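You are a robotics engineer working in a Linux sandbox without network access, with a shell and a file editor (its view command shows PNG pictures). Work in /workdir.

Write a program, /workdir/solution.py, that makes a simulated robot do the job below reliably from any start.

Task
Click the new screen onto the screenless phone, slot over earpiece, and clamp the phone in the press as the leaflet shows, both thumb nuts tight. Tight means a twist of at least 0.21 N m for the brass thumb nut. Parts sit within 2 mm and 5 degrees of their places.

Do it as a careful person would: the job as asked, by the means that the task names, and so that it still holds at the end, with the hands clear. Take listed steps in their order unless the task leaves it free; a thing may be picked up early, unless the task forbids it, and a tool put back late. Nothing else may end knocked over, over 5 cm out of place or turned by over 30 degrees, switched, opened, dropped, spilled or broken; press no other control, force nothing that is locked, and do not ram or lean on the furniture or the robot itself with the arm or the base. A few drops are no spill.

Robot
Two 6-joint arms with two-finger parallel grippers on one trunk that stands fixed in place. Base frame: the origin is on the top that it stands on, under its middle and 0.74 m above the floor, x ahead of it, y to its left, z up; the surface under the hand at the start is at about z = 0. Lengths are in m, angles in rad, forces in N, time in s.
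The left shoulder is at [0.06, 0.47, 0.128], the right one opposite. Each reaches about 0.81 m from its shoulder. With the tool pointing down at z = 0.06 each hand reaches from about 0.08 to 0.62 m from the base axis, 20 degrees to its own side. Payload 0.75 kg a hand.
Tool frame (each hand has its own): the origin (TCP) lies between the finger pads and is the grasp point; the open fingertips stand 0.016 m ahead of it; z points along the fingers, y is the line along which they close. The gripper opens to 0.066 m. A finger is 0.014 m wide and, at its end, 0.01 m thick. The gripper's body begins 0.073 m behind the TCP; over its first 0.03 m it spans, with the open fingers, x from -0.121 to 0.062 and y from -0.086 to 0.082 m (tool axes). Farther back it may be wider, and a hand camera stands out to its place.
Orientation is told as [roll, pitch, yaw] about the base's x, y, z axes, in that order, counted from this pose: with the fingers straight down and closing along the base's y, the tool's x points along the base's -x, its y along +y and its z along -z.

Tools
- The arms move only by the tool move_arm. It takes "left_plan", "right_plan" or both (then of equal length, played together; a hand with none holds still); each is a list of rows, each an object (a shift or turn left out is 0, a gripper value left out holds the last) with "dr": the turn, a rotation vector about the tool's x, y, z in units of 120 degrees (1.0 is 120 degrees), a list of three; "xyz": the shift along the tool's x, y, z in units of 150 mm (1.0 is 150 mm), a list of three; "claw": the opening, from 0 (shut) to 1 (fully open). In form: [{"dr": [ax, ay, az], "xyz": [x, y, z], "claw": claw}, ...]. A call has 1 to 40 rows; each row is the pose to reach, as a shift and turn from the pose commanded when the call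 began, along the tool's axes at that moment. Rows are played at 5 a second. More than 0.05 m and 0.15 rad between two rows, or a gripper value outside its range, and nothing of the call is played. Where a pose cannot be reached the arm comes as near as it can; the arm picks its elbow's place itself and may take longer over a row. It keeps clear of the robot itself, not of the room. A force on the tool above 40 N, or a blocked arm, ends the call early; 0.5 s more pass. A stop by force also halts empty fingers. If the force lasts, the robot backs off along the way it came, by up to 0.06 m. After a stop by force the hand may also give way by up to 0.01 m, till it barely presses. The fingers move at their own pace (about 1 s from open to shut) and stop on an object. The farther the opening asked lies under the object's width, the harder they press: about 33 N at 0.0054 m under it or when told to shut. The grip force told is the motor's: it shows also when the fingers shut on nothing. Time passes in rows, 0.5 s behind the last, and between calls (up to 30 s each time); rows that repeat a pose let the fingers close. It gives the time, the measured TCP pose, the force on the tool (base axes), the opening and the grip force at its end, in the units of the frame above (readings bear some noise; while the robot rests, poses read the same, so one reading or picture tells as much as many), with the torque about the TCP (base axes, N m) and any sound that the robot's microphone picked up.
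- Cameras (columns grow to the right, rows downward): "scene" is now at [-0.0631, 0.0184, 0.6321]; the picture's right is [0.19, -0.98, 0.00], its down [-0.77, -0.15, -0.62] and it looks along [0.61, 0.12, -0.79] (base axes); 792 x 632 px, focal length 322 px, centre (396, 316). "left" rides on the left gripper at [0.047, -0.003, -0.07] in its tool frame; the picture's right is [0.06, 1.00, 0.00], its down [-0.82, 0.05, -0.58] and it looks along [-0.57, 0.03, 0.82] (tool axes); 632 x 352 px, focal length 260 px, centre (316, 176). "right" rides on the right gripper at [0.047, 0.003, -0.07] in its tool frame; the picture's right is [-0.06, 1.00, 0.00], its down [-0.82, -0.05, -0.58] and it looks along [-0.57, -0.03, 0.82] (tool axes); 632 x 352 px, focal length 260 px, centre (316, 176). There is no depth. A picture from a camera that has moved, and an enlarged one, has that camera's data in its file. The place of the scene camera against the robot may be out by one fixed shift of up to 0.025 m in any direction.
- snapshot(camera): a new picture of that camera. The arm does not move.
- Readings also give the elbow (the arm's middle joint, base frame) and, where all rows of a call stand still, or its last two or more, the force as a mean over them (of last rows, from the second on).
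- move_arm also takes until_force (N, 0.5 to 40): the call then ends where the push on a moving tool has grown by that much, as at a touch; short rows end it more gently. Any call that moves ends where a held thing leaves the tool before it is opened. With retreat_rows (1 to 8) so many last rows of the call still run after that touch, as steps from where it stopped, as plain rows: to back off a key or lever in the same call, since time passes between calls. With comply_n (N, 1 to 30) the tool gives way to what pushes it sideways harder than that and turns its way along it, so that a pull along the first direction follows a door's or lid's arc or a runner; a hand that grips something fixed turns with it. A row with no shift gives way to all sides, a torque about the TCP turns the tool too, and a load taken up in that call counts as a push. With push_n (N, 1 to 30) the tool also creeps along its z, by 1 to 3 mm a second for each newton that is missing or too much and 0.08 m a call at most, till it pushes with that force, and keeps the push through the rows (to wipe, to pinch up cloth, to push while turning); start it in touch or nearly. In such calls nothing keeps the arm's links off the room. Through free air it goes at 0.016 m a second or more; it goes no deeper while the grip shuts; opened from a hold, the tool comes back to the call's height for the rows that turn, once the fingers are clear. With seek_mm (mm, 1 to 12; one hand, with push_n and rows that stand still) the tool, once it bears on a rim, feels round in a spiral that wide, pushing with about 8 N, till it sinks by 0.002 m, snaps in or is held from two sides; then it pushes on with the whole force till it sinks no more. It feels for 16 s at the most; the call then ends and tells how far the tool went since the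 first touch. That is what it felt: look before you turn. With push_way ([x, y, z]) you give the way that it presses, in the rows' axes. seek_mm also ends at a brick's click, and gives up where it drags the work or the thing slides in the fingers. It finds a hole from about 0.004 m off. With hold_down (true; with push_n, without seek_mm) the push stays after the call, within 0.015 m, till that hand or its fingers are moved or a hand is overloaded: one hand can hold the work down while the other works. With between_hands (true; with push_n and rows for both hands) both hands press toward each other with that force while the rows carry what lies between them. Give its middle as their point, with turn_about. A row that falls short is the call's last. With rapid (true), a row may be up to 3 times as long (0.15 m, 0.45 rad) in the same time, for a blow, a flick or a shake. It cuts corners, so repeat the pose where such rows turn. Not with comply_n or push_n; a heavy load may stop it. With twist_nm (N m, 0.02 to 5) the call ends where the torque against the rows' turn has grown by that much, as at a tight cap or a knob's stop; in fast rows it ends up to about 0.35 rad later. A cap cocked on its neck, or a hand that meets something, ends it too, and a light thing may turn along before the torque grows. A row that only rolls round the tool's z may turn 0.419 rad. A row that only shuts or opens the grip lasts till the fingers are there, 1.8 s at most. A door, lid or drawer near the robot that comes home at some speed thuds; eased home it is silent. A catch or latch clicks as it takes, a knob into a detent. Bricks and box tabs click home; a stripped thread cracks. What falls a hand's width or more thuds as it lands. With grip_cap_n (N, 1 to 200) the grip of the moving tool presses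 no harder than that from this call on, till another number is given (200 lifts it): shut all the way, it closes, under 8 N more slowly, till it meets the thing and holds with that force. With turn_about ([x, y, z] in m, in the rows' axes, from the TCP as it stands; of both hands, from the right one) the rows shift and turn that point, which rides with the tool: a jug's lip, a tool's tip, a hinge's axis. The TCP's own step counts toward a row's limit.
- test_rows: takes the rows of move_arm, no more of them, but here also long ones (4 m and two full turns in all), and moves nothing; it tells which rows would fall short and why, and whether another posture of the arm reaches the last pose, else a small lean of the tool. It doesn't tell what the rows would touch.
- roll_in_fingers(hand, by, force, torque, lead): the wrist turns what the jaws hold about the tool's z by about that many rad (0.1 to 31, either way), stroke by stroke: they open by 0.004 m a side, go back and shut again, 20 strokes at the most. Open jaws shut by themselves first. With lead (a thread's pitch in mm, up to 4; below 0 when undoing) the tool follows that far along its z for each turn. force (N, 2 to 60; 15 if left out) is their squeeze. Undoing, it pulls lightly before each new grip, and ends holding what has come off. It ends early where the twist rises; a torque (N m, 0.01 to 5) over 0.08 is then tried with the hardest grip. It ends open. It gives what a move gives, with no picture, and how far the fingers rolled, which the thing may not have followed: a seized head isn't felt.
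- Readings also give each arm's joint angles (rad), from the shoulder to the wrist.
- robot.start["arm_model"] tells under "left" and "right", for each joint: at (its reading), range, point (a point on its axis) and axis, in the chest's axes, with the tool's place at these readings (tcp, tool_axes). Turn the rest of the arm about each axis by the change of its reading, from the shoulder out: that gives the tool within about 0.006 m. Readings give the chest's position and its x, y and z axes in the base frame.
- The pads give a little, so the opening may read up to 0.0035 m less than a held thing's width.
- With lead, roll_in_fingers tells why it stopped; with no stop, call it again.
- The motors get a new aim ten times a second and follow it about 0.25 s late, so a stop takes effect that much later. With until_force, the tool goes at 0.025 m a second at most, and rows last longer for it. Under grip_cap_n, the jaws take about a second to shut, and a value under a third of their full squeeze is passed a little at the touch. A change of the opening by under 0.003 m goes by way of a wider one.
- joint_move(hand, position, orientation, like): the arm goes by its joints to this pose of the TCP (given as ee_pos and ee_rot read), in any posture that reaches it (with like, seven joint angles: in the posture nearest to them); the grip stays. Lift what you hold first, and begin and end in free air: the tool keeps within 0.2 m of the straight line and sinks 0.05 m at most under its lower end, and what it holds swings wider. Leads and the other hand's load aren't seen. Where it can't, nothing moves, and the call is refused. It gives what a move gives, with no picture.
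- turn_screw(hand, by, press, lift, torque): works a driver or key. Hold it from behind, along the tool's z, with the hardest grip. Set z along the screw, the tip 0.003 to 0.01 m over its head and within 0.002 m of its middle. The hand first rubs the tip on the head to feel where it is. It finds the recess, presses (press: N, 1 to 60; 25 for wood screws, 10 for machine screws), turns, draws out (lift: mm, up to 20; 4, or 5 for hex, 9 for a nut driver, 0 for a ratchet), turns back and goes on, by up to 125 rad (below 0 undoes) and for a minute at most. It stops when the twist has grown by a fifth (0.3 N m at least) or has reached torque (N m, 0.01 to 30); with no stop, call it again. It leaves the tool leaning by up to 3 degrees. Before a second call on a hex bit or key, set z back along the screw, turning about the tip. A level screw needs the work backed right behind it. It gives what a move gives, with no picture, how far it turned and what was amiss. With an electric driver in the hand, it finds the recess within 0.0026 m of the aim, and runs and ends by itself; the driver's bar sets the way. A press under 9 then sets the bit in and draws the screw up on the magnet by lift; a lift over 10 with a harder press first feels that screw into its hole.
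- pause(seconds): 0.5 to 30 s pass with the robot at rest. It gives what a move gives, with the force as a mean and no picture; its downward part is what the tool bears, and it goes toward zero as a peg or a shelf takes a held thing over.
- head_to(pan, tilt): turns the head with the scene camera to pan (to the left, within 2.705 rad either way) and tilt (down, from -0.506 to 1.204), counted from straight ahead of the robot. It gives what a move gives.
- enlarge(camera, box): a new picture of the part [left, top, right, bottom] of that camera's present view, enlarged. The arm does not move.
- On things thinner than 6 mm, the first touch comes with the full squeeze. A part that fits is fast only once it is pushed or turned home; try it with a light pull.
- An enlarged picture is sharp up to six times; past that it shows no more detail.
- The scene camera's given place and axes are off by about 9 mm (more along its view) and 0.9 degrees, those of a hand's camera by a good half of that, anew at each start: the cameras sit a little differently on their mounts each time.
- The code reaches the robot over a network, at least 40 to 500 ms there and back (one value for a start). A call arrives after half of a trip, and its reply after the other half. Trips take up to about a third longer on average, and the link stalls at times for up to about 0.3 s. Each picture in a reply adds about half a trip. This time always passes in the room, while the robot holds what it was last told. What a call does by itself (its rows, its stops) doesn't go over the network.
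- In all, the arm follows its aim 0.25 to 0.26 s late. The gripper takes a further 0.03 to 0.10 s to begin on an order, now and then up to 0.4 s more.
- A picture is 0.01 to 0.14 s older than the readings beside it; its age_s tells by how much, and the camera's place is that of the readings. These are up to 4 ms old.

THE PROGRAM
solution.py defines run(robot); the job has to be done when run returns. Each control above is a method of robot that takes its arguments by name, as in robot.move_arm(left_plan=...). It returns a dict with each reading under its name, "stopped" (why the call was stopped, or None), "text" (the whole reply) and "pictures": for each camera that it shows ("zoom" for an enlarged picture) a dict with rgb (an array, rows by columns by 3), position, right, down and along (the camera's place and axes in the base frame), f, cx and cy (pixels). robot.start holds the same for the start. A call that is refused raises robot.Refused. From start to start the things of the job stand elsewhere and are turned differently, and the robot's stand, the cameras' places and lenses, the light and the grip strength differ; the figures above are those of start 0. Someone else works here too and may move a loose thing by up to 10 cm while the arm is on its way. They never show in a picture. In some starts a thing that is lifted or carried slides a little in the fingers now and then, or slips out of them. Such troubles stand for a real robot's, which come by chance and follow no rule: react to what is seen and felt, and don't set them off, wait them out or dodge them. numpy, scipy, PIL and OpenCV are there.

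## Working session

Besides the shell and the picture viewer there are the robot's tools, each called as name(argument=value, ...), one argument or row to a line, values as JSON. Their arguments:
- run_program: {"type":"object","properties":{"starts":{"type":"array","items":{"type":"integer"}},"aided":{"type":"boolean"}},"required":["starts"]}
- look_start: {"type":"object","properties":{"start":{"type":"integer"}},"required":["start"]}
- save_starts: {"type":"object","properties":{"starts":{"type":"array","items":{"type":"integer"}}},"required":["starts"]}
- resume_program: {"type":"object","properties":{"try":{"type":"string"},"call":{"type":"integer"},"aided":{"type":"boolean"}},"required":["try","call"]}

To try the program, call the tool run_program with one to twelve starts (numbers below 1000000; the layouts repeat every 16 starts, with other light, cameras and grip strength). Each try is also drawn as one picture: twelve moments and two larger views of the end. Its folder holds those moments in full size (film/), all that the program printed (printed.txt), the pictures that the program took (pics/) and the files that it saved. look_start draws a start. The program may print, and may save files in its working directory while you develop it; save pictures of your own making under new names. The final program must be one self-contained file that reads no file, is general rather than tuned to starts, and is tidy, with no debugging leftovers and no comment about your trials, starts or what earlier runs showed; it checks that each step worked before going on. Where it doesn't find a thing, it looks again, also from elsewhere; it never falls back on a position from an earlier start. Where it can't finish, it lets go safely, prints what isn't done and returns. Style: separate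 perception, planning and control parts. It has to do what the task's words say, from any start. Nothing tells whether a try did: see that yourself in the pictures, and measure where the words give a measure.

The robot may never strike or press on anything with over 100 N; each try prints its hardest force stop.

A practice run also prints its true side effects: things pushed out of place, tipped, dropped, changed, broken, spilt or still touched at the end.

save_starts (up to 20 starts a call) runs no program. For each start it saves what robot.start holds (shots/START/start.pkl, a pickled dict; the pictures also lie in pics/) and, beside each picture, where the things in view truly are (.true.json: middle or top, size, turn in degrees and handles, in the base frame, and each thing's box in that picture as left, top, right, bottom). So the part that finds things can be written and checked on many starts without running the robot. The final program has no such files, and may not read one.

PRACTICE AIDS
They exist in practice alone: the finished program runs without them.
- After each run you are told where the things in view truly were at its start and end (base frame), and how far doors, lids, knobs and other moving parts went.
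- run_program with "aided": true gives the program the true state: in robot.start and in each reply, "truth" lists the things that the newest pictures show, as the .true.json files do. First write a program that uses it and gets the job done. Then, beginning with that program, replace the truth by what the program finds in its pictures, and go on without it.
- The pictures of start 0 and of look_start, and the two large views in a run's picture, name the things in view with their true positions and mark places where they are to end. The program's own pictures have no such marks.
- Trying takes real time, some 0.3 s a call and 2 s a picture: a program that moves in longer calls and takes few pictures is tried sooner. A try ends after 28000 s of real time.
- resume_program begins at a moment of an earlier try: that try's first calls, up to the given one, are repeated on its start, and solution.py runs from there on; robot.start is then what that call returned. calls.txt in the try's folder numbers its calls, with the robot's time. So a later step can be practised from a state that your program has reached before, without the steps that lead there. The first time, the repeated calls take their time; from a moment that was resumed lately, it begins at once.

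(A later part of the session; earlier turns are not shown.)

```bash
cd /workdir; cat > dev/brief.sh <<'EOF'
#!/bin/bash
# brief.sh run_folder : the main events of a try
grep -E "=== step|Trying|While|Stopped|Trouble|heard|stopped: [a-z]|TURN|SOUNDS| False |plan |Error" runs/$1/printed.txt | cut -c1-${2:-170}
EOF
chmod +x dev/brief.sh; dev/brief.sh 029_start1; dev/brief.sh 029_start2
```

```text
[  0    1s] === step 0 look at the bench
[ 13   70s] === step 1 put the mould on the studs
[ 13   71s] plan mould (np.float64(0.62), 'left', 'grasp', '(4.0 0.0 18.3 | 0.0 0.0 0.0)', 'goal', '(320.8 9.9 14.0 | 0.0 0.0 -89.9)')
[ 40  200s] === step 2 lay the phone in the mould
[ 40  200s] plan phone (np.float64(1.14), 'right', 'grasp', '(-2.6 0.0 18.0 | 0.0 -5.0 180.0)', 'goal', '(320.9 9.3 22.0 | 0.0 0.0 -90.0)')
[ 49  231s]     move_arm stopped: stopped in row 6 (right hand): the held thing left the tool; the commanded pose is now the measured one ['stopped in row 6 (right hand):
Trying again: the right arm was stopped in row 6 (right hand): the held thing left the tool; the commanded pose is now the measured one.
[ 54  255s] plan phone (np.float64(1.62), 'right', 'grasp', '(0.2 -0.0 19.0 | 0.0 -15.0 180.0)', 'goal', '(320.9 9.3 22.0 | 0.0 0.0 -90.0)')
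Trying again: the phone does not go in.
[112  460s]     move_arm stopped: stopped in row 11 (right hand): the held thing left the tool; the commanded pose is now the measured one ['heard: thud', 'stopped in row
While putting the phone back: the right arm was stopped in row 11 (right hand): the held thing left the tool; the commanded pose is now the measured one
[117  476s] plan phone (np.float64(1.07), 'right', 'grasp', '(-2.6 0.0 18.0 | 0.0 -5.0 180.0)', 'goal', '(320.8 9.1 22.0 | 0.0 0.0 -90.1)')
[170  667s] === step 3 lay the screen on the phone
[170  667s] plan screen (np.float64(1.16), 'right', 'grasp', '(-2.6 0.0 15.2 | 0.0 -5.0 180.0)', 'goal', '(320.7 8.9 29.5 | 0.0 0.0 -90.1)')
[177  698s]     move_arm stopped: stopped in row 16 (right hand): the held thing left the tool; the commanded pose is now the measured one ['heard: thud', 'stopped in row
Trying again: the right arm was stopped in row 16 (right hand): the held thing left the tool; the commanded pose is now the measured one.
[182  730s] plan screen (np.float64(1.38), 'right', 'grasp', '(-2.6 0.0 15.2 | 0.0 -5.0 180.0)', 'goal', '(320.7 8.9 29.5 | 0.0 0.0 -90.1)')
[210  856s] === step 4 click the screen on
[217  892s]     move_arm stopped: None ['heard: snap']
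[220  899s] === step 5 lay the pad on
[220  899s] plan pad (np.float64(0.75), 'left', 'grasp', '(4.0 0.0 18.3 | 0.0 0.0 0.0)', 'goal', '(320.8 9.9 29.5 | 0.0 0.0 -89.9)')
[249 1004s] === step 6 lay the plate on
[249 1004s] plan plate (np.float64(0.8), 'left', 'grasp', '(4.0 0.0 18.8 | 0.0 0.0 0.0)', 'goal', '(320.8 9.9 37.5 | 0.0 0.0 -89.9)')
[271 1077s] === step 7 run the nuts down
[271 1077s] plan nut (np.float64(2.05), 'right', 'grasp', '(-6.7 0.0 24.0 | 0.0 -25.0 0.0)', 'goal', '(320.6 93.9 55.3 | 0.0 0.0 60.1)')
[271 1078s] plan nut (np.float64(0.03), 'right', 'grasp', '(0.0 0.0 21.8 | 0.0 0.0 0.0)', 'goal', '(321.0 -74.1 55.3 | 0.0 0.0 60.1)')
[271 1078s] plan nut (np.float64(0.03), 'right', 'grasp', '(0.0 0.0 21.8 | 0.0 0.0 0.0)', 'goal', '(321.0 -74.1 55.3 | 0.0 0.0 60.1)')
[271 1078s] plan nut (np.float64(2.04), 'right', 'grasp', '(-6.7 0.0 24.0 | 0.0 -25.0 0.0)', 'goal', '(320.6 93.9 55.3 | 0.0 0.0 60.1)')
[271 1078s] plan nut (np.float64(0.03), 'right', 'grasp', '(0.0 0.0 21.8 | 0.0 0.0 0.0)', 'goal', '(321.0 -74.1 55.3 | 0.0 0.0 60.1)')
[281 1116s]     move_arm stopped: stopped in row 8 (right hand): the held thing left the tool; the commanded pose is now the measured one ['stopped in row 8 (right hand):
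Trying again: the right arm was stopped in row 8 (right hand): the held thing left the tool; the commanded pose is now the measured one.
[286 1141s] plan nut (np.float64(0.08), 'right', 'grasp', '(0.0 0.0 21.8 | 0.0 0.0 0.0)', 'goal', '(321.0 -74.1 55.3 | 0.0 0.0 60.1)')
[364 1419s] plan nut (np.float64(2.04), 'right', 'grasp', '(-6.7 0.0 24.0 | 0.0 -25.0 0.0)', 'goal', '(320.6 93.9 55.3 | 0.0 0.0 60.1)')
[461 1740s] === step 8 tighten the nuts
[475 1770s] TURN 0 (0.68,) 0.04 z 47.92
[487 1797s] TURN 1 (0.68,) 0.04 z 47.92
[500 1835s] TURN 0 (0.68,) 0.04 z 47.79
[512 1869s] TURN 1 (0.68,) 0.08 z 47.78
[526 1911s] TURN 0 (0.68,) 0.10 z 47.65
[541 1947s] TURN 1 (0.68,) 0.14 z 47.65
[589 2080s] TURN 0 (0.68,) 0.33 z 47.43
[616 2149s] TURN 1 (0.68,) 0.38 z 47.55
[635 2198s] TURN 0 (0.05,) 0.37 z 47.39
[648 2228s] TURN 1 (0.05,) 0.17 z 47.55
[655 2242s] TURN 1 (2.04,) 0.37 z 47.52
[666 2278s] TURN 0 (0.05,) 0.36 z 47.38
[678 2310s] TURN 1 (0.05,) 0.20 z 47.51
[687 2331s] TURN 1 (2.04,) 0.37 z 47.47
[698 2366s] TURN 0 (0.05,) 0.36 z 47.37
[719 2413s] TURN 1 (0.05,) 0.37 z 47.41
SOUNDS ['thud', 'thud', 'snap'] calls 722 real 2422
[  0    1s] === step 0 look at the bench
[ 16  118s] === step 1 put the mould on the studs
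[ 16  118s] plan mould (np.float64(0.33), 'right', 'grasp', '(4.0 0.0 18.3 | 0.0 0.0 0.0)', 'goal', '(266.5 -85.6 14.0 | 0.0 0.0 89.9)')
[ 40  236s] === step 2 lay the phone in the mould
[ 40  236s] plan phone (np.float64(0.56), 'right', 'grasp', '(-4.0 0.0 17.3 | 0.0 0.0 180.0)', 'goal', '(266.7 -84.9 22.0 | 0.0 0.0 -89.7)')
[ 60  341s] === step 3 lay the screen on the phone
[ 60  341s] plan screen (np.float64(0.57), 'right', 'grasp', '(-4.0 0.0 14.5 | 0.0 0.0 180.0)', 'goal', '(266.7 -84.9 29.5 | 0.0 0.0 -89.6)')
[ 82  425s] === step 4 click the screen on
[ 87  440s]     move_arm stopped: None ['heard: snap']
[ 90  446s] === step 5 lay the pad on
[ 90  446s] plan pad (np.float64(2.13), 'left', 'grasp', '(-1.6 0.0 20.4 | 0.0 -20.0 0.0)', 'goal', '(266.5 -85.6 29.5 | 0.0 0.0 -90.1)')
[115  533s] === step 6 lay the plate on
[115  533s] plan plate (np.float64(2.16), 'left', 'grasp', '(-1.6 0.0 20.9 | 0.0 -20.0 0.0)', 'goal', '(266.5 -85.6 37.5 | 0.0 0.0 -90.1)')
[122  563s]     move_arm stopped: stopped in row 13 (left hand): the held thing left the tool; the commanded pose is now the measured one ['stopped in row 13 (left hand):
Trying again: the left arm was stopped in row 13 (left hand): the held thing left the tool; the commanded pose is now the measured one.
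[127  590s] plan plate (np.float64(2.72), 'left', 'grasp', '(-1.6 0.0 20.9 | 0.0 -20.0 0.0)', 'goal', '(266.5 -85.6 37.5 | 0.0 0.0 -90.1)')
[160  736s] === step 7 run the nuts down
[160  736s] plan nut (np.float64(0.06), 'right', 'grasp', '(0.0 0.0 21.8 | 0.0 0.0 0.0)', 'goal', '(266.6 -1.6 55.3 | 0.0 0.0 59.9)')
[160  736s] plan nut (np.float64(0.26), 'right', 'grasp', '(0.0 0.0 21.8 | 0.0 0.0 0.0)', 'goal', '(266.4 -169.6 55.3 | 0.0 0.0 59.9)')
[160  736s] plan nut (np.float64(0.05), 'right', 'grasp', '(0.0 0.0 21.8 | 0.0 0.0 0.0)', 'goal', '(266.4 -169.6 55.3 | 0.0 0.0 59.9)')
[160  736s] plan nut (np.float64(0.27), 'right', 'grasp', '(0.0 0.0 21.8 | 0.0 0.0 0.0)', 'goal', '(266.6 -1.6 55.3 | 0.0 0.0 59.9)')
[160  737s] plan nut (np.float64(0.06), 'right', 'grasp', '(0.0 0.0 21.8 | 0.0 0.0 0.0)', 'goal', '(266.6 -1.6 55.3 | 0.0 0.0 59.9)')
[286 1166s] plan nut (np.float64(0.26), 'right', 'grasp', '(0.0 0.0 21.8 | 0.0 0.0 0.0)', 'goal', '(266.4 -169.6 55.3 | 0.0 0.0 59.9)')
[383 1517s] === step 8 tighten the nuts
[394 1541s] TURN 0 (0.68,) 0.05 z 47.92
[405 1568s] TURN 1 (0.68,) 0.05 z 47.92
[416 1591s] TURN 0 (0.68,) 0.06 z 47.79
[429 1632s] TURN 1 (0.68,) 0.09 z 47.78
[441 1666s] TURN 0 (0.68,) 0.07 z 47.65
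[457 1714s] TURN 1 (0.68,) 0.05 z 47.65
[470 1750s] TURN 0 (0.68,) 0.09 z 47.52
[484 1788s] TURN 1 (0.68,) 0.19 z 47.52
[499 1823s] TURN 0 (0.68,) 0.39 z 47.43
[518 1871s] TURN 1 (0.68,) 0.37 z 47.42
[530 1899s] TURN 0 (0.05,) 0.03 z 47.42
[538 1920s] TURN 1 (0.05,) 0.13 z 47.42
[549 1948s] TURN 0 (0.68,) 0.39 z 47.38
[583 2036s] TURN 1 (0.68,) 0.39 z 47.29
[606 2099s] TURN 0 (0.05,) 0.39 z 47.30
[633 2163s] TURN 1 (0.05,) 0.37 z 47.22
SOUNDS ['snap'] calls 636 real 2171
```

```bash
cd /workdir && cat > dev/tw.sh <<'EOF'
#!/bin/bash
grep -E "twist |TURN|heard" runs/$1/printed.txt | awk '/twist/{for(i=1;i<=NF;i++) if($i=="twist") printf "%s@%s ", $(i+1), $(i+3)} /heard/{printf "<%s> ", $NF} /TURN/{sub(/.*TURN/,"TURN"); print " => " $0}'
EOF
chmod +x dev/tw.sh; dev/tw.sh 029_start1; echo; dev/tw.sh 029_start2
```

```text
<one']> <one']> <snap']> 0.02@-0.183 0.04@-0.012 0.04@0.160 0.01@0.332  => TURN 0 (0.68,) 0.04 z 47.92
0.04@-0.181 0.04@-0.010 0.04@0.162 0.04@0.331  => TURN 1 (0.68,) 0.04 z 47.92
0.02@-0.177 0.04@-0.009 0.02@0.165 0.04@0.331  => TURN 0 (0.68,) 0.04 z 47.79
0.07@-0.185 0.05@-0.012 0.08@0.155 0.05@0.331  => TURN 1 (0.68,) 0.08 z 47.78
0.09@-0.186 0.05@-0.014 0.09@0.155 0.10@0.325  => TURN 0 (0.68,) 0.10 z 47.65
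0.10@-0.187 0.08@-0.011 0.09@0.158 0.14@0.320  => TURN 1 (0.68,) 0.14 z 47.65
0.17@-0.194 0.21@-0.030 0.20@-0.002 0.20@0.018 0.23@0.045 0.21@0.071 0.22@0.092 0.20@0.122 0.24@0.140 0.21@0.171 0.23@0.193 0.21@0.219 0.23@0.243 0.24@0.268 0.23@0.291 0.26@0.314 0.26@0.337 0.25@0.366 0.25@0.390 0.23@0.418 0.27@0.442 0.28@0.463 0.27@0.492 0.30@0.512 0.28@0.538 0.25@0.566 0.33@0.583 0.26@0.614 0.24@0.645 0.24@0.669 0.18@0.698 0.16@0.727 0.13@0.754 0.16@0.777 0.26@0.788 0.30@0.809  => TURN 0 (0.68,) 0.33 z 47.43
0.30@-0.212 0.28@-0.185 0.28@-0.157 0.26@-0.130 0.28@-0.107 0.31@-0.088 0.30@-0.062 0.30@-0.038 0.33@-0.013 0.32@0.009 0.33@0.036 0.33@0.060 0.33@0.087 0.35@0.108 0.34@0.139 0.38@0.156  => TURN 1 (0.68,) 0.38 z 47.55
0.34@-0.020 0.33@0.008 0.35@0.029 0.35@0.059 0.33@0.078 0.33@0.107 0.36@0.128 0.37@0.154  => TURN 0 (0.05,) 0.37 z 47.39
0.17@-0.001  => TURN 1 (0.05,) 0.17 z 47.55
0.35@-0.893 0.37@-0.874  => TURN 1 (2.04,) 0.37 z 47.52
0.32@-0.014 0.34@0.004 0.36@0.029  => TURN 0 (0.05,) 0.36 z 47.38
0.20@-0.004  => TURN 1 (0.05,) 0.20 z 47.51
0.28@-0.888 0.33@-0.869 0.32@-0.843 0.36@-0.818 0.37@-0.800  => TURN 1 (2.04,) 0.37 z 47.47
0.30@-0.018 0.36@0.001  => TURN 0 (0.05,) 0.36 z 47.37
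0.30@-0.010 0.32@0.007 0.34@0.029 0.24@0.070 0.26@0.090 0.21@0.121 0.21@0.144 0.13@0.180 0.05@0.212 0.21@0.220 0.21@0.245 0.26@0.265 0.37@0.273  => TURN 1 (0.05,) 0.37 z 47.41

<snap']> 0.04@-0.183 0.04@-0.010 0.04@0.160 0.05@0.326  => TURN 0 (0.68,) 0.05 z 47.92
0.03@-0.176 0.00@-0.004 0.05@0.160 0.00@0.332  => TURN 1 (0.68,) 0.05 z 47.92
0.06@-0.180 0.04@-0.012 0.02@0.161 0.04@0.331  => TURN 0 (0.68,) 0.06 z 47.79
0.05@-0.177 0.05@-0.009 0.06@0.157 0.09@0.325  => TURN 1 (0.68,) 0.09 z 47.78
0.05@-0.178 0.03@-0.007 0.07@0.158 0.06@0.329  => TURN 0 (0.68,) 0.07 z 47.65
0.04@-0.180 0.03@-0.008 0.03@0.162 0.05@0.329  => TURN 1 (0.68,) 0.05 z 47.65
0.08@-0.182 0.08@-0.018 0.08@0.157 0.09@0.327  => TURN 0 (0.68,) 0.09 z 47.52
0.08@-0.185 0.19@-0.026 0.14@0.150 0.08@0.329  => TURN 1 (0.68,) 0.19 z 47.52
0.13@-0.191 0.27@-0.036 0.29@-0.014 0.30@0.010 0.31@0.032 0.35@0.053 0.33@0.081 0.34@0.107 0.39@0.127  => TURN 0 (0.68,) 0.39 z 47.43
0.12@-0.191 0.35@-0.046 0.31@-0.016 0.36@-0.000 0.32@0.034 0.33@0.055 0.31@0.084 0.32@0.107 0.37@0.128  => TURN 1 (0.68,) 0.37 z 47.42
0.03@0.016  => TURN 0 (0.05,) 0.03 z 47.42
0.13@0.001  => TURN 1 (0.05,) 0.13 z 47.42
0.31@-0.211 0.32@-0.189 0.34@-0.164 0.39@-0.145  => TURN 0 (0.68,) 0.39 z 47.38
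0.29@-0.212 0.31@-0.190 0.26@-0.156 0.28@-0.132 0.25@-0.105 0.25@-0.078 0.26@-0.057 0.18@-0.020 0.19@0.006 0.18@0.028 0.14@0.057 0.14@0.085 0.05@0.118 0.06@0.143 0.17@0.161 0.20@0.177 0.24@0.197 0.29@0.214 0.36@0.233 0.34@0.261 0.35@0.286 0.39@0.305  => TURN 1 (0.68,) 0.39 z 47.29
0.29@-0.015 0.26@0.015 0.25@0.039 0.25@0.066 0.23@0.093 0.19@0.120 0.19@0.147 0.17@0.172 0.15@0.201 0.14@0.226 0.07@0.261 0.13@0.279 0.21@0.297 0.23@0.318 0.29@0.333 0.33@0.355 0.39@0.373  => TURN 0 (0.05,) 0.39 z 47.30
0.23@-0.009 0.25@0.014 0.19@0.048 0.21@0.071 0.18@0.097 0.21@0.120 0.14@0.153 0.16@0.174 0.15@0.200 0.08@0.231 0.15@0.251 0.23@0.266 0.26@0.287 0.30@0.309 0.35@0.326 0.37@0.350  => TURN 1 (0.05,) 0.37 z 47.22
```

```bash
cd /workdir && awk '/=== step 7/,/=== step 8/' runs/029_start2/printed.txt | grep -vE "^\[.{10,11}\]        c\." | cut -c1-175 | sed -n '6,150p'
```

```text
[160  737s] plan nut (np.float64(0.06), 'right', 'grasp', '(0.0 0.0 21.8 | 0.0 0.0 0.0)', 'goal', '(266.6 -1.6 55.3 | 0.0 0.0 59.9)')
[161  747s]     l travel 28 rows; at (299.4 469.4 222.1 | -0.0 -0.1 -0.1) lag [ 1.5 -3.7 -4.1  0.6  5.7 -1.1] F [0.0, -0.2, 0.2] Tz 0.01 gap 60.6
[163  762s]     r travel 31 rows; at (43.2 -276.0 85.5 | 0.4 -0.3 89.6) lag [-6.6 -1.3 -9.3  5.1  5.1 -1.2] F [-0.9, -1.9, 0.0] Tz -0.02 gap 43.4
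[164  765s] part nut True {'wide': True} hand moved (-3.09 1.26 -0.79 | 0.08 0.14 -0.01) err (-9.12 2.88 0.08 | 1.70 -0.43 -5.87)
[164  765s]        c.nut:0.98/78
[164  765s]        tip in part [ 1.33  1.26 69.49]
[165  769s]     r go 6 rows; at (43.5 -275.7 41.4 | 0.4 -0.1 89.5) lag [-8.   2.3 -8.5  5.4  3.2 -2.5] F [-0.6, 0.4, 0.0] Tz -0.01 gap 43.4
[166  773s] part nut True {'wide': False} hand moved (0.51 0.43 -0.32 | 0.11 -0.19 0.00) err (-8.10 3.87 -0.14 | 1.58 -0.63 -6.19)
[166  773s]        c.nut:0.94/78
[166  773s]        tip in part [-1.9  -0.01 24.84]
[167  775s]     r nudge 3 rows; at (43.7 -277.5 39.9 | 0.4 0.5 89.6) lag [-5.9  4.1 -1.6  3.9 -1.  -3.3] F [0.8, -1.3, -1.5] Tz 0.0 gap 43.4
[168  778s]     r go 6 rows; at (43.3 -275.1 24.3 | 0.3 -0.2 89.5) lag [-6.   2.7 -9.2  4.4  2.1 -0.3] F [0.1, 0.5, 0.1] Tz 0.0 gap 43.4
[169  786s]     r nudge 3 rows; at (42.8 -277.1 23.5 | 0.7 0.7 89.6) lag [-4.4 -0.2 -2.9  7.4  2.1 -4.4] F [1.0, -0.9, -1.1] Tz -0.03 gap 43.4
[170  788s]     r grip/pick 1 rows; at (42.8 -276.6 23.7 | 0.6 0.6 89.5) lag [-3.2 -0.5 -3.7  4.8  0.7  0.8] F [0.1, -2.1, -0.7] Tz -0.01 gap 28.4
[171  799s]     r travel 23 rows; at (315.3 -1.6 101.9 | 0.5 0.3 59.1) lag [-6.3 -5.1 -1.8 -0.5  1.9 -0.9] F [-3.0, -4.1, -2.3] Tz -0.01 gap 28.4
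[173  809s] stack nut True {} hand moved (-0.25 -0.58 0.73 | 0.24 -0.30 -0.09) err (-3.85 7.95 1.79 | 2.12 -0.89 -5.19)
[173  809s]        c.press:0.86/54 c.plate:0.73/33 c.nut:0.94/62 f.press:0.92/161 f.mould:1.00/65 f.phone:0.05/20 f.screen:0.90/20 f.pad:0.97/56 f.plate:0.98/134 f.nut:1.00/25
[173  809s]        part moved (0.25 0.09 -0.27 | -0.63 0.06 0.00) in press (82.9 -48.7 78.4 | -1.1 -0.5 -30.2) in hand (-1.2 -0.3 -23.0 | -1.1 -0.5 0.5)
[174  817s]     r go 7 rows; at (268.6 0.3 87.5 | 1.4 0.6 59.0) lag [-3.5  5.2 -7.5  5.5  2.4  3.1] F [-1.9, -2.9, -1.8] Tz -0.01 gap 28.4
[175  820s]     r nudge 3 rows; at (268.7 -0.2 89.5 | 1.7 0.8 58.7) lag [-2.8 -0.8 -5.4  3.1  5.7  0.9] F [-1.6, -3.2, -0.8] Tz 0.02 gap 28.4
[176  822s]     r nudge 3 rows; at (270.4 0.3 87.9 | 1.9 1.0 58.6) lag [-3.9  3.8 -7.7  0.2  2.6 -1.2] F [1.5, 1.1, -0.9] Tz 0.03 gap 28.4
[177  832s]     r nudge 3 rows; at (270.5 1.0 92.0 | 2.2 1.0 58.4) lag [ -1.6   0.6 -14.7  -3.5   9.    1.8] F [-2.5, -4.6, -2.3] Tz 0.02 gap 28.4
[178  835s]     r nudge 3 rows; at (269.7 1.1 90.0 | 2.7 1.4 58.0) lag [-2.4 -0.2 -7.   3.1  1.2  2.4] F [-0.5, -1.9, -1.2] Tz -0.02 gap 28.4
[179  837s]     r nudge 3 rows; at (269.9 0.6 90.5 | 3.1 1.5 57.8) lag [-3.3 -0.6 -6.7  4.1  3.1 -0.8] F [-2.3, -3.7, -1.9] Tz -0.02 gap 28.4
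[180  840s]     r nudge 3 rows; at (270.4 -0.0 88.8 | 3.5 1.9 57.5) lag [-4.2  1.  -4.9  3.8  2.6  0.2] F [-1.1, -3.0, -1.8] Tz -0.08 gap 28.4
[181  843s]     r nudge 3 rows; at (269.4 0.9 88.9 | 1.7 1.6 58.5) lag [-1.9  0.2 -1.9  0.2 -0.8  2.5] F [0.2, 0.1, -1.4] Tz -0.03 gap 28.4
[183  853s] stack nut True {} hand moved (-0.23 -0.73 0.43 | -0.07 0.00 0.23) err (-3.90 7.15 2.41 | 1.97 -0.98 -5.07)
[183  853s]        c.press:0.59/17 c.plate:1.00/18 c.nut:0.96/62 f.press:0.94/133 f.mould:0.96/66 f.phone:0.00/12 f.screen:1.00/20 f.pad:0.97/56 f.plate:1.00/117 f.nut:1.00/27
[183  853s]        part moved (-0.43 0.07 -1.10 | 0.32 0.16 0.00) in press (84.7 -1.8 64.5 | 0.8 1.2 -31.2) in hand (-1.6 -0.3 -24.1 | -0.8 -0.4 0.5)
[184  856s]     r nudge 3 rows; at (270.1 1.5 92.2 | 2.1 1.6 58.0) lag [ -1.6  -0.7 -11.5  -0.5   6.7   2.5] F [-2.4, -4.0, -1.7] Tz 0.01 gap 28.4
[185  859s]     r nudge 3 rows; at (270.2 1.5 89.7 | 2.4 1.8 57.9) lag [-2.8  1.4 -5.   2.7 -1.1 -1.7] F [-0.5, 0.3, -1.2] Tz -0.03 gap 28.4
[186  862s]     r nudge 3 rows; at (270.2 0.0 88.3 | 2.7 2.2 57.5) lag [-3.3  0.4 -1.4  1.7  1.   3.1] F [0.2, 0.0, -1.2] Tz 0.0 gap 28.4
[187  864s]     r nudge 3 rows; at (270.2 0.7 88.7 | 3.1 2.1 57.2) lag [-2.3 -1.   0.3  1.9 -3.   0.3] F [-0.6, -1.1, -1.0] Tz 0.02 gap 28.4
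[188  867s]     r nudge 3 rows; at (271.6 0.1 89.7 | 3.4 2.2 56.9) lag [-4.7  0.3 -3.7  0.9  0.9  0.3] F [0.3, 1.1, -0.4] Tz 0.04 gap 28.4
[189  870s]     r nudge 3 rows; at (269.8 0.9 89.6 | 1.5 1.9 58.0) lag [-3.1  0.  -0.6  1.6 -0.2 -0.4] F [-0.5, -2.4, -2.7] Tz -0.01 gap 28.4
[190  876s]     r nudge 3 rows; at (269.7 0.9 89.8 | 1.7 2.0 57.9) lag [-1.9  0.4 -4.5 -0.   2.1 -0.3] F [-1.5, -4.2, -2.1] Tz -0.02 gap 28.4
[192  883s] stack nut True {} hand moved (-0.15 -0.06 0.03 | -0.17 0.08 0.10) err (-4.01 7.13 2.43 | 1.81 -0.90 -4.94)
[192  883s]        c.press:1.00/17 c.plate:0.94/18 c.nut:0.94/63 f.press:0.97/137 f.mould:1.00/65 f.phone:0.00/19 f.screen:1.00/20 f.pad:0.97/56 f.plate:0.98/118 f.nut:0.95/28
[192  883s]        part moved (0.05 0.06 -0.06 | 0.23 -0.13 0.00) in press (85.0 -1.3 65.8 | 1.2 1.5 -31.7) in hand (-1.5 -0.2 -24.1 | -0.6 -0.5 0.5)
[193  886s]     r nudge 3 rows; at (269.5 1.2 90.4 | 2.2 2.1 57.6) lag [-1.2 -1.2 -3.2  1.1 -0.1  1.3] F [-1.6, -2.4, -1.7] Tz 0.0 gap 28.4
[194  888s]     r nudge 3 rows; at (270.1 0.4 90.4 | 2.2 2.3 57.4) lag [-1.5  1.  -5.5 -0.1  4.9  1.2] F [-1.9, -2.6, -1.7] Tz -0.04 gap 28.4
[195  890s]     r nudge 3 rows; at (269.7 0.7 90.3 | 2.3 2.2 57.1) lag [-0.4 -3.6  2.1 -2.3 -3.1  4.1] F [-0.8, -2.4, -1.4] Tz 0.02 gap 28.4
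[196  893s]     r nudge 3 rows; at (269.5 1.6 90.3 | 2.6 2.1 56.7) lag [-0.3 -1.1 -2.3  0.9 -1.4  4.2] F [0.4, 1.8, -1.0] Tz 0.01 gap 28.4
[197  895s]     r nudge 3 rows; at (269.5 0.8 88.7 | 2.5 2.3 56.5) lag [-0.2  0.6 -0.8 -1.2 -1.8  2.7] F [0.5, 1.3, -0.3] Tz 0.01 gap 28.4
[198  896s]     r nudge 3 rows; at (269.5 0.6 91.1 | 2.4 2.5 56.1) lag [ 0.1  0.9 -9.6 -0.9  9.9  5.2] F [-2.9, -4.3, -3.2] Tz 0.0 gap 28.4
[199  898s]     r nudge 3 rows; at (269.9 -0.0 87.1 | 2.5 3.0 56.0) lag [-2.7  3.3  1.7  1.7 -1.2 -0.2] F [-0.8, -2.3, -2.0] Tz 0.0 gap 28.4
[201  907s] stack nut True {} hand moved (0.05 -0.21 0.17 | -0.07 0.10 0.01) err (-3.71 6.96 2.73 | 1.74 -0.84 -4.90)
[201  907s]        c.press:0.95/20 c.plate:1.00/17 c.nut:0.94/63 f.press:0.98/135 f.mould:0.99/65 f.phone:0.00/19 f.screen:1.00/20 f.pad:0.97/56 f.plate:0.98/116 f.nut:0.98/28
[201  907s]        part moved (0.04 0.01 -0.06 | 0.07 -0.05 0.00) in press (83.7 -1.0 62.9 | 1.9 2.4 -33.5) in hand (-1.5 -0.2 -24.2 | -0.5 -0.6 0.5)
[202  910s]     r nudge 3 rows; at (270.0 1.2 88.3 | 2.9 2.7 55.7) lag [-0.4  3.4 -2.9 -0.9 -2.4  4.2] F [2.5, 5.5, -0.3] Tz 0.03 gap 28.4
[203  912s]     r nudge 3 rows; at (270.4 0.8 88.8 | 2.9 2.7 55.3) lag [-1.   2.8 -3.6  0.3 -0.   3.5] F [2.0, 1.1, -0.4] Tz -0.01 gap 28.4
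[204  915s]     r nudge 3 rows; at (270.2 1.1 89.6 | 3.1 2.7 55.3) lag [-1.1 -0.4 -2.2  0.3 -1.9 -1.2] F [2.1, 2.8, -0.8] Tz -0.01 gap 28.4
[205  920s]     r nudge 3 rows; at (268.9 0.3 89.4 | 1.1 2.8 56.4) lag [-0.9  0.7 -1.  -0.5  3.5  0.1] F [-0.4, -0.5, -0.6] Tz 0.0 gap 28.4
[206  922s]     r nudge 3 rows; at (269.2 0.6 90.1 | 1.2 2.6 56.4) lag [-0.8 -1.6  0.3 -1.2  0.  -1. ] F [-1.1, -1.8, -1.7] Tz -0.03 gap 28.4
[207  924s]     r nudge 3 rows; at (269.2 0.8 90.4 | 1.2 2.6 56.4) lag [ 0.2  0.5 -2.  -3.   1.4  0.3] F [-0.3, -1.5, -0.9] Tz 0.03 gap 28.4
[208  926s]     r nudge 3 rows; at (269.8 0.7 88.6 | 1.4 3.0 56.5) lag [-2.3  4.3 -5.   0.4  4.2 -4.4] F [1.0, 1.4, -0.6] Tz 0.03 gap 28.4
[210  938s] stack nut True {} hand moved (-0.12 0.06 0.13 | -0.09 -0.00 0.08) err (-3.95 7.09 2.55 | 1.64 -0.87 -4.81)
[210  938s]        c.press:1.00/19 c.plate:1.00/17 c.nut:0.94/63 f.press:0.98/135 f.mould:0.96/66 f.phone:0.00/15 f.screen:1.00/20 f.pad:0.97/56 f.plate:0.98/119 f.nut:1.00/28
[210  938s]        part moved (0.04 -0.01 -0.03 | -0.11 -0.20 0.00) in press (84.5 -1.2 64.3 | 0.7 2.2 -33.0) in hand (-1.4 -0.2 -24.2 | -0.6 -0.8 0.5)
[211  941s]     r sink 5 rows; at (269.4 0.2 81.4 | 1.4 3.8 56.5) lag [-0.3 -4.4 -0.8  1.1  1.7 -1.5] F [-2.9, -3.6, -1.8] Tz -0.01 gap 28.4
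[213  956s] stack nut True {} hand moved (-0.18 0.08 0.06 | -0.03 0.06 -0.12) err (-4.13 7.17 2.58 | 1.63 -0.80 -4.93)
[213  956s]        c.press:0.90/21 c.plate:1.00/18 c.nut:0.96/63 f.press:0.98/130 f.mould:0.96/66 f.phone:0.00/8 f.screen:1.00/20 f.pad:0.98/56 f.plate:1.00/109 f.nut:0.98/28
[213  956s]        part moved (-0.05 -0.01 0.01 | 0.07 0.12 0.00) in press (83.7 -0.6 57.3 | 0.8 3.2 -32.8) in hand (-1.5 -0.2 -24.2 | -0.5 -0.6 0.5)
[214  959s]     r grip/let_go 1 rows; at (269.6 0.6 81.6 | 1.4 3.9 56.4) lag [-0.6 -2.8 -4.6  1.5  4.7  1.3] F [0.5, -0.2, -0.2] Tz 0.0 gap 35.5
[215  960s]     r go 5 rows; at (271.8 0.4 114.8 | 1.4 4.1 56.3) lag [-3.8  6.4 -4.9 -0.6  1.3 -0.9] F [-1.5, -2.6, -3.1] Tz 0.0 gap 35.5
[217  971s] stack nut True {'wide': False} hand moved (-0.00 -0.30 0.36 | 0.00 -0.02 -0.09) err (-4.13 7.02 2.77 | 1.69 -0.85 -4.86)
[217  971s]        c.press:0.92/44 c.plate:1.00/27 c.nut:0.93/77 f.press:0.98/138 f.mould:0.96/66 f.screen:1.00/20 f.pad:0.97/56 f.plate:1.00/118 f.nut:0.96/73
[217  971s]        part moved (-0.12 0.19 -0.63 | -0.45 -2.17 -0.00) in press (83.6 -0.4 54.7 | 0.3 1.0 -32.9) in hand (-0.3 1.4 -60.0 | -1.0 -3.0 0.8)
[218  974s]     r travel 5 rows; at (268.4 -1.1 96.2 | -0.0 -0.1 65.8) lag [-2.8  4.4 -4.6 -0.  -0.9  2.7] F [-0.7, -1.1, -1.3] Tz 0.03 gap 40.5
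[220  984s] nut nut True {} hand moved (0.45 0.69 -0.48 | 0.67 -0.03 0.22) err (-4.60 7.58 1.63 | 2.47 -0.67 -4.99)
[220  984s]        c.press:0.75/32 c.plate:0.90/21 c.nut:0.98/78 f.press:0.97/128 f.mould:0.99/65 f.phone:0.00/19 f.screen:1.00/20 f.pad:0.97/56 f.plate:1.00/105 f.nut:0.89/25
[220  984s]        nut in press (83.9 -0.1 55.5 | -0.1 0.1 0.0) moved (-0.20 -0.22 0.16 | 0.04 -0.01 0.00)
[221  987s]     r go 6 rows; at (268.6 -1.4 77.9 | -0.1 -0.2 65.8) lag [-2.8  0.1 -2.8 -1.5 -1.3  4.3] F [-0.3, -0.6, 0.3] Tz -0.04 gap 40.5
[222  994s]     r nudge 3 rows; at (267.1 -1.1 78.0 | 0.4 -0.1 65.6) lag [-0.2  0.5 -1.4  0.2 -1.7  1.2] F [0.7, 0.4, -0.4] Tz 0.0 gap 40.5
[223  996s]     r nudge 3 rows; at (267.1 -1.1 78.1 | 0.4 -0.1 65.5) lag [-0.4 -0.2  0.   1.  -3.4  1.4] F [-0.4, -1.5, -0.6] Tz 0.02 gap 40.5
[224  997s]     r nudge 3 rows; at (267.2 -1.1 78.2 | 0.4 -0.2 65.5) lag [-0.2 -0.7  0.8 -0.1 -4.5 -0.2] F [0.9, 2.3, -0.8] Tz 0.01 gap 40.5
[225  999s]     r nudge 3 rows; at (267.1 -1.8 77.5 | 0.5 0.0 65.5) lag [-0.5  0.3  1.9  0.2 -2.8 -0.5] F [0.8, 1.7, -0.5] Tz -0.02 gap 40.5
[226 1001s]     r roll_to/spin 6 rows; at (268.3 -2.8 78.7 | -0.5 -1.0 -161.0) lag [-3.4 -1.   0.8  0.   2.   1.1] F [0.2, 0.7, 0.0] Tz 0.05 gap 40.5
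[227 1003s]     r grip/spin 1 rows; at (267.1 -2.0 79.2 | -0.6 -0.8 -160.8) lag [-0.4 -2.6  2.2 -0.2 -0.7  1. ] F [-1.6, -3.0, 0.5] Tz 0.0 gap 29.1
[228 1008s]     r roll_to/spin 12 rows; at (266.6 -1.5 78.6 | -0.7 0.7 -61.2) lag [ 0.9 -0.6  0.3 -0.3 -0.1 -9. ] F [1.6, 2.5, 0.0] Tz 0.04 gap 29.0
[229 1010s]     r roll_to/release 1 rows; at (266.6 -1.5 78.6 | -0.7 0.7 -61.2) lag [ 0.9 -0.6  0.4 -0.3 -0.2  0.2] F [-0.1, 1.3, 0.5] Tz -0.04 gap 29.0
[230 1011s]     r grip/release 1 rows; at (267.5 -2.0 78.7 | -0.7 0.7 -61.2) lag [-1.1 -0.9  0.5 -0.3  0.  -1.8] F [0.4, 1.2, -0.2] Tz 0.02 gap 37.0
[231 1015s]     r roll_to/spin 12 rows; at (268.1 -2.0 79.1 | -0.6 -0.8 -160.9) lag [-2.2 -1.1 -0.5 -0.2  0.5  1.3] F [1.2, -0.3, 0.0] Tz -0.02 gap 37.0
[232 1017s]     r grip/spin 1 rows; at (267.6 -1.5 79.3 | -0.7 -0.8 -160.7) lag [-1.1 -0.8 -1.7  0.4  0.7 -1.7] F [-0.7, -0.9, -1.1] Tz -0.02 gap 28.8
[233 1022s]     r roll_to/spin 12 rows; at (266.6 -1.1 78.7 | -0.7 0.8 -61.0) lag [  0.6  -0.1  -0.8   1.2  -0.5 -13.6] F [-0.4, 0.9, -0.3] Tz 0.03 gap 28.8
[234 1030s]     r roll_to/release 1 rows; at (266.6 -1.1 78.7 | -0.7 0.8 -61.2) lag [ 0.6 -0.3 -0.5  1.3 -0.9  4.2] F [-0.1, 0.7, -0.2] Tz -0.03 gap 28.8
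[235 1032s]     r grip/release 1 rows; at (268.7 -1.8 79.1 | -0.7 0.8 -61.2) lag [-3.7  0.4 -3.1  1.2  1.2 -0. ] F [0.4, -0.6, -1.0] Tz -0.02 gap 36.7
[236 1034s]     r roll_to/spin 6 rows; at (268.9 -1.8 79.1 | 0.5 -0.1 68.0) lag [-4.2  1.4 -5.5  1.5  3.5  4.3] F [0.7, 1.6, -0.2] Tz 0.01 gap 36.7
[237 1035s]     r nudge 3 rows; at (266.8 -2.5 74.9 | 1.0 0.6 68.0) lag [-0.1 -0.3  1.6 -0.5  3.9  1. ] F [0.4, 1.0, 0.3] Tz 0.04 gap 36.7
[238 1036s]     r nudge 3 rows; at (268.1 -1.8 74.7 | 1.0 0.4 67.7) lag [-1.9  0.9 -1.   0.  -0.5  3.6] F [1.5, 5.2, 1.0] Tz 0.0 gap 36.7
[239 1037s]     r nudge 3 rows; at (268.1 -1.8 74.7 | 1.0 0.4 67.7) lag [ 0.   0.   0.  -5.2  0.   2. ] F [0.3, 2.5, 0.3] Tz -0.01 gap 36.7
[240 1038s]     r nudge 3 rows; at (267.3 -2.0 75.1 | 1.4 0.4 67.8) lag [-1.5 -0.8  0.3  1.8  2.7 -2.8] F [-1.2, -1.7, -0.6] Tz -0.01 gap 36.7
[241 1039s]     r nudge 3 rows; at (268.2 -2.5 75.4 | 1.4 0.5 67.8) lag [-1.8  0.2 -1.3 -0.1  2.2  0.4] F [-0.5, -2.2, -0.3] Tz 0.0 gap 36.7
[242 1040s]     r nudge 3 rows; at (268.0 -2.1 75.5 | 0.6 0.4 68.7) lag [-4.3 -0.6  0.5  4.1 -0.1 -5. ] F [1.9, 3.6, 0.6] Tz -0.01 gap 36.7
[243 1042s]     r roll_to/spin 6 rows; at (268.0 -2.4 75.9 | -0.2 -1.2 -161.2) lag [-1.8 -1.4  1.1 -1.3  1.   5.3] F [-0.7, -2.6, -0.5] Tz -0.02 gap 36.7
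[244 1043s]     r grip/spin 1 rows; at (267.1 -1.5 76.3 | -0.2 -1.1 -160.7) lag [ 0.6 -1.  -1.2 -1.5  1.6 -0.1] F [-0.7, -1.4, 0.9] Tz -0.02 gap 28.5
[245 1046s]     r roll_to/spin 12 rows; at (266.9 -1.3 75.5 | -1.0 0.4 -61.1) lag [  0.6  -0.4   0.6  -0.   -1.6 -11.8] F [0.6, 3.2, 0.0] Tz 0.02 gap 28.5
[246 1047s]     r roll_to/release 1 rows; at (266.9 -1.3 75.5 | -1.0 0.4 -61.2) lag [ 0.6 -0.5  0.8 -0.  -1.8  0.4] F [-1.9, -1.7, -0.1] Tz -0.01 gap 28.5
[247 1048s]     r grip/release 1 rows; at (267.4 -1.5 75.8 | -1.0 0.4 -61.2) lag [-0.5 -0.6 -0.1 -0.  -0.8 -0.6] F [-0.8, -0.6, -0.2] Tz -0.02 gap 37.4
[248 1054s]     r roll_to/spin 12 rows; at (267.6 -1.7 76.2 | -0.2 -1.1 -160.8) lag [-0.4 -0.8 -1.1 -1.5  1.3  0.8] F [0.8, 0.0, -0.6] Tz 0.01 gap 37.4
[249 1055s]     r grip/spin 1 rows; at (267.5 -1.5 76.3 | -0.3 -1.1 -160.7) lag [-0.6 -1.5 -0.3 -0.2 -0.3 -1.6] F [-0.4, -0.1, 0.5] Tz -0.01 gap 28.8
[250 1059s]     r roll_to/spin 12 rows; at (266.8 -1.1 75.9 | -1.1 0.4 -61.3) lag [ 0.4  0.8 -2.7  1.3  1.9 -8.1] F [-0.2, 0.7, -1.9] Tz 0.01 gap 28.8
[251 1061s]     r roll_to/release 1 rows; at (266.9 -1.1 75.9 | -1.1 0.4 -61.3) lag [ 0.2  0.9 -3.   1.3  2.  -1.8] F [-0.6, -1.5, 0.1] Tz -0.03 gap 28.8
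[252 1062s]     r grip/release 1 rows; at (267.2 -1.5 76.0 | -1.1 0.4 -61.3) lag [-0.6 -0.  -1.7  1.3  1.7 -2.6] F [-1.3, -1.1, -0.1] Tz 0.0 gap 36.8
[253 1064s]     r roll_to/spin 6 rows; at (267.3 -1.5 75.9 | 0.5 0.3 68.5) lag [-1.5 -1.6  0.7  2.4 -1.6 -1.6] F [-0.5, -1.1, -0.4] Tz 0.02 gap 36.8
[254 1064s]     r nudge 3 rows; at (267.0 -1.5 74.2 | 0.7 0.5 68.5) lag [-0.7 -0.4 -1.1  1.   1.1 -2.2] F [0.2, -0.5, 0.3] Tz -0.02 gap 36.8
[255 1066s]     r roll_to/spin 6 rows; at (268.1 -1.5 74.5 | -0.3 -1.4 -161.1) lag [-1.7  0.5 -2.9 -0.9  1.6  1. ] F [1.5, 3.6, 0.0] Tz 0.02 gap 36.8
[256 1067s]     r grip/spin 1 rows; at (268.1 -1.2 74.5 | -0.6 -1.4 -160.8) lag [-2.4 -0.7 -0.9  1.7 -2.1 -4.3] F [1.6, 5.4, 0.6] Tz 0.01 gap 28.8
[257 1071s]     r roll_to/spin 12 rows; at (266.3 -0.6 74.1 | -1.2 0.7 -61.2) lag [  1.7  -0.9   0.9   0.5  -3.7 -10.5] F [0.8, 3.1, -0.2] Tz 0.04 gap 28.8
[258 1074s]     r roll_to/release 1 rows; at (266.3 -0.6 74.0 | -1.2 0.7 -61.6) lag [ 1.7 -1.1  1.6  0.6 -4.5  4.3] F [1.3, 4.1, 0.4] Tz -0.03 gap 28.8
[259 1076s]     r grip/release 1 rows; at (267.4 -1.1 74.0 | -1.2 0.7 -61.6) lag [-0.7 -1.   1.4  0.6 -4.3  2. ] F [0.9, 1.6, 0.0] Tz 0.02 gap 37.1
[260 1087s]     r roll_to/spin 12 rows; at (267.8 -1.5 74.4 | -0.4 -1.4 -161.0) lag [-1.7 -1.1  0.1  0.5 -1.4 -0.4] F [-0.4, -0.9, -0.4] Tz -0.01 gap 37.1
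[261 1089s]     r grip/spin 1 rows; at (267.7 -1.2 74.5 | -0.5 -1.4 -160.8) lag [-1.5 -0.7 -0.7  1.1 -1.4 -3.2] F [-0.2, 0.7, -0.9] Tz -0.01 gap 28.5
[262 1095s]     r roll_to/spin 12 rows; at (266.7 -0.8 74.2 | -1.2 0.8 -61.2) lag [  0.   -1.4   1.6   2.7  -4.2 -12.8] F [-1.0, -1.1, -0.2] Tz 0.05 gap 28.5
[263 1097s]     r roll_to/release 1 rows; at (266.7 -0.8 74.2 | -1.2 0.7 -61.6) lag [ 0.6 -0.7  0.3  1.3 -2.7  5.4] F [-1.1, -0.2, -0.5] Tz 0.04 gap 28.5
[264 1099s]     r grip/release 1 rows; at (266.7 -0.8 74.3 | -1.2 0.7 -61.6) lag [ 0.6 -0.8  0.1  1.3 -2.5  5.4] F [-0.3, -0.1, -0.8] Tz -0.02 gap 37.7
[265 1101s]     r roll_to/spin 6 rows; at (266.9 -1.4 75.7 | 0.7 0.5 68.1) lag [-0.3 -1.9 -3.4  0.9  4.6  4.7] F [-0.7, -0.1, -0.4] Tz -0.05 gap 37.7
[266 1103s]     r nudge 3 rows; at (267.2 -0.9 73.1 | 0.6 0.2 68.3) lag [ 0.2  0.9 -5.8 -1.   3.2 -3.3] F [-0.6, -2.0, -1.1] Tz -0.01 gap 37.7
[267 1105s]     r nudge 3 rows; at (267.1 -1.7 72.3 | 0.6 0.3 68.3) lag [-0.5 -1.4  2.1  0.  -2.8 -0.7] F [1.1, 3.1, -0.8] Tz 0.03 gap 37.7
[268 1107s]     r roll_to/spin 6 rows; at (267.2 -2.2 72.7 | -0.3 -1.4 -161.2) lag [-0.6 -0.9  0.1 -0.6  1.8  3.5] F [-1.1, -1.7, -1.7] Tz -0.01 gap 37.7
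[269 1109s]     r grip/spin 1 rows; at (266.6 -1.6 72.8 | -0.5 -1.4 -160.9) lag [ 0.5 -0.9 -0.2  0.6  0.8  0.3] F [-0.4, 0.6, 0.5] Tz 0.01 gap 28.9
[270 1115s]     r roll_to/spin 12 rows; at (267.1 -1.7 72.6 | -1.2 0.7 -61.4) lag [-0.8 -0.6  0.   1.4 -0.4 -9.6] F [1.0, 1.3, 1.6] Tz -0.01 gap 28.9
[271 1117s]     r roll_to/release 1 rows; at (267.1 -1.7 72.6 | -1.2 0.7 -61.6) lag [-0.8 -0.7  0.2  1.4 -0.5  0.4] F [-0.7, -1.0, 0.3] Tz -0.02 gap 28.9
[272 1119s]     r grip/release 1 rows; at (267.1 -1.7 72.7 | -1.2 0.7 -61.6) lag [-0.8 -0.8 -0.   1.4 -0.3  0.4] F [0.2, -0.1, -1.9] Tz 0.03 gap 37.1
[273 1130s]     r roll_to/spin 12 rows; at (267.4 -1.1 73.2 | -0.6 -1.2 -161.0) lag [-0.7 -1.1 -1.4  1.  -1.5  0.1] F [0.2, 0.9, 0.6] Tz 0.02 gap 37.1
[274 1132s]     r grip/spin 1 rows; at (267.7 -1.3 73.2 | -0.6 -1.3 -160.8) lag [-1.3 -1.1 -1.3  1.  -1.3 -3.5] F [-0.9, 0.5, -0.9] Tz 0.0 gap 29.0
[275 1138s]     r roll_to/spin 12 rows; at (266.8 -0.8 72.8 | -1.1 0.8 -61.2) lag [  0.2  -0.7  -0.7   2.3  -2.9 -14. ] F [-0.2, 2.0, 0.7] Tz 0.02 gap 29.0
[276 1140s]     r roll_to/release 1 rows; at (266.8 -0.8 72.8 | -1.1 0.8 -61.2) lag [ 0.2 -0.7 -0.6  2.3 -3.  -0.6] F [-1.2, -1.0, 0.0] Tz -0.04 gap 29.0
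[277 1142s]     r grip/release 1 rows; at (267.4 -1.2 72.7 | -1.2 0.8 -61.2) lag [-1.5 -0.4 -0.7  3.  -2.3 -2.4] F [1.6, 2.7, 1.6] Tz 0.01 gap 37.1
[278 1145s]     r roll_to/spin 6 rows; at (267.6 -1.4 72.0 | 0.8 0.2 68.0) lag [-2.3 -0.3  0.8  3.2 -4.3  3.1] F [1.0, 2.4, -0.5] Tz -0.01 gap 37.1
[279 1146s]     r nudge 3 rows; at (267.0 -2.2 69.0 | 0.9 0.7 68.0) lag [-0.1  0.7  1.4 -1.4  1.6  1.1] F [-0.7, -1.8, -1.5] Tz -0.01 gap 37.1
[280 1148s]     r nudge 3 rows; at (267.5 -1.7 69.2 | 1.0 0.5 68.0) lag [-1.2  0.1 -0.8  2.   0.6  0.4] F [1.1, -0.9, -1.3] Tz 0.0 gap 37.1
[281 1150s]     r nudge 3 rows; at (267.6 -1.5 69.2 | 1.0 0.5 68.0) lag [-0.   0.8 -1.5 -2.4  0.6  1.6] F [1.1, 0.8, -0.9] Tz -0.01 gap 37.1
[282 1152s]     r nudge 3 rows; at (267.6 -1.6 69.5 | 1.0 0.5 68.0) lag [-0.1 -0.6  0.  -2.4  0.6  1.8] F [-1.6, -2.6, -1.9] Tz -0.02 gap 37.1
[283 1153s]     r nudge 3 rows; at (267.5 -1.4 70.0 | 1.0 0.5 68.0) lag [ 0.3  0.1 -1.8 -2.7  1.7  2.1] F [-0.7, 1.0, -0.9] Tz 0.0 gap 37.1
[284 1155s]     r nudge 3 rows; at (267.5 -1.4 70.2 | 1.0 0.5 68.2) lag [ 0.   0.  -0.7 -0.1  0.9 -1.4] F [0.4, -0.9, -0.8] Tz 0.0 gap 37.1
[286 1166s] nut nut True {} hand moved (-0.59 -0.55 1.18 | -0.35 -0.10 -0.00) err (-5.33 6.96 3.08 | 2.20 -0.60 -5.11)
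[286 1166s]        c.press:1.00/18 c.plate:0.44/16 c.nut:0.97/78 f.press:0.98/115 f.mould:0.98/65 f.phone:0.00/19 f.screen:1.00/20 f.pad:0.97/56 f.plate:1.00/97
[286 1166s]        nut in press (84.0 -0.2 47.7 | -0.1 0.1 0.0) moved (-0.08 -0.30 -0.45 | 0.05 -0.01 0.01)
[286 1166s] plan nut (np.float64(0.26), 'right', 'grasp', '(0.0 0.0 21.8 | 0.0 0.0 0.0)', 'goal', '(266.4 -169.6 55.3 | 0.0 0.0 59.9)')
[287 1173s]     r travel 12 rows; at (414.0 -115.2 82.4 | 1.0 0.1 60.1) lag [-2.  -0.8  1.1  1.1  0.6 -4.6] F [2.5, 1.2, 0.7] Tz -0.01 gap 43.8
[288 1178s] part nut True {'wide': True} hand moved (0.19 0.73 -0.48 | -0.42 -0.16 0.07) err (-3.91 7.81 2.17 | 1.78 -0.16 -5.19)
[288 1178s]        c.nut:0.97/78
[288 1178s]        tip in part [-4.78  1.22 66.59]
[289 1181s]     r go 6 rows; at (414.0 -115.7 39.8 | 1.1 0.3 60.0) lag [-2.2  0.4 -2.4  1.5  7.1 -2.6] F [-1.2, 0.1, -1.2] Tz -0.02 gap 43.8
```

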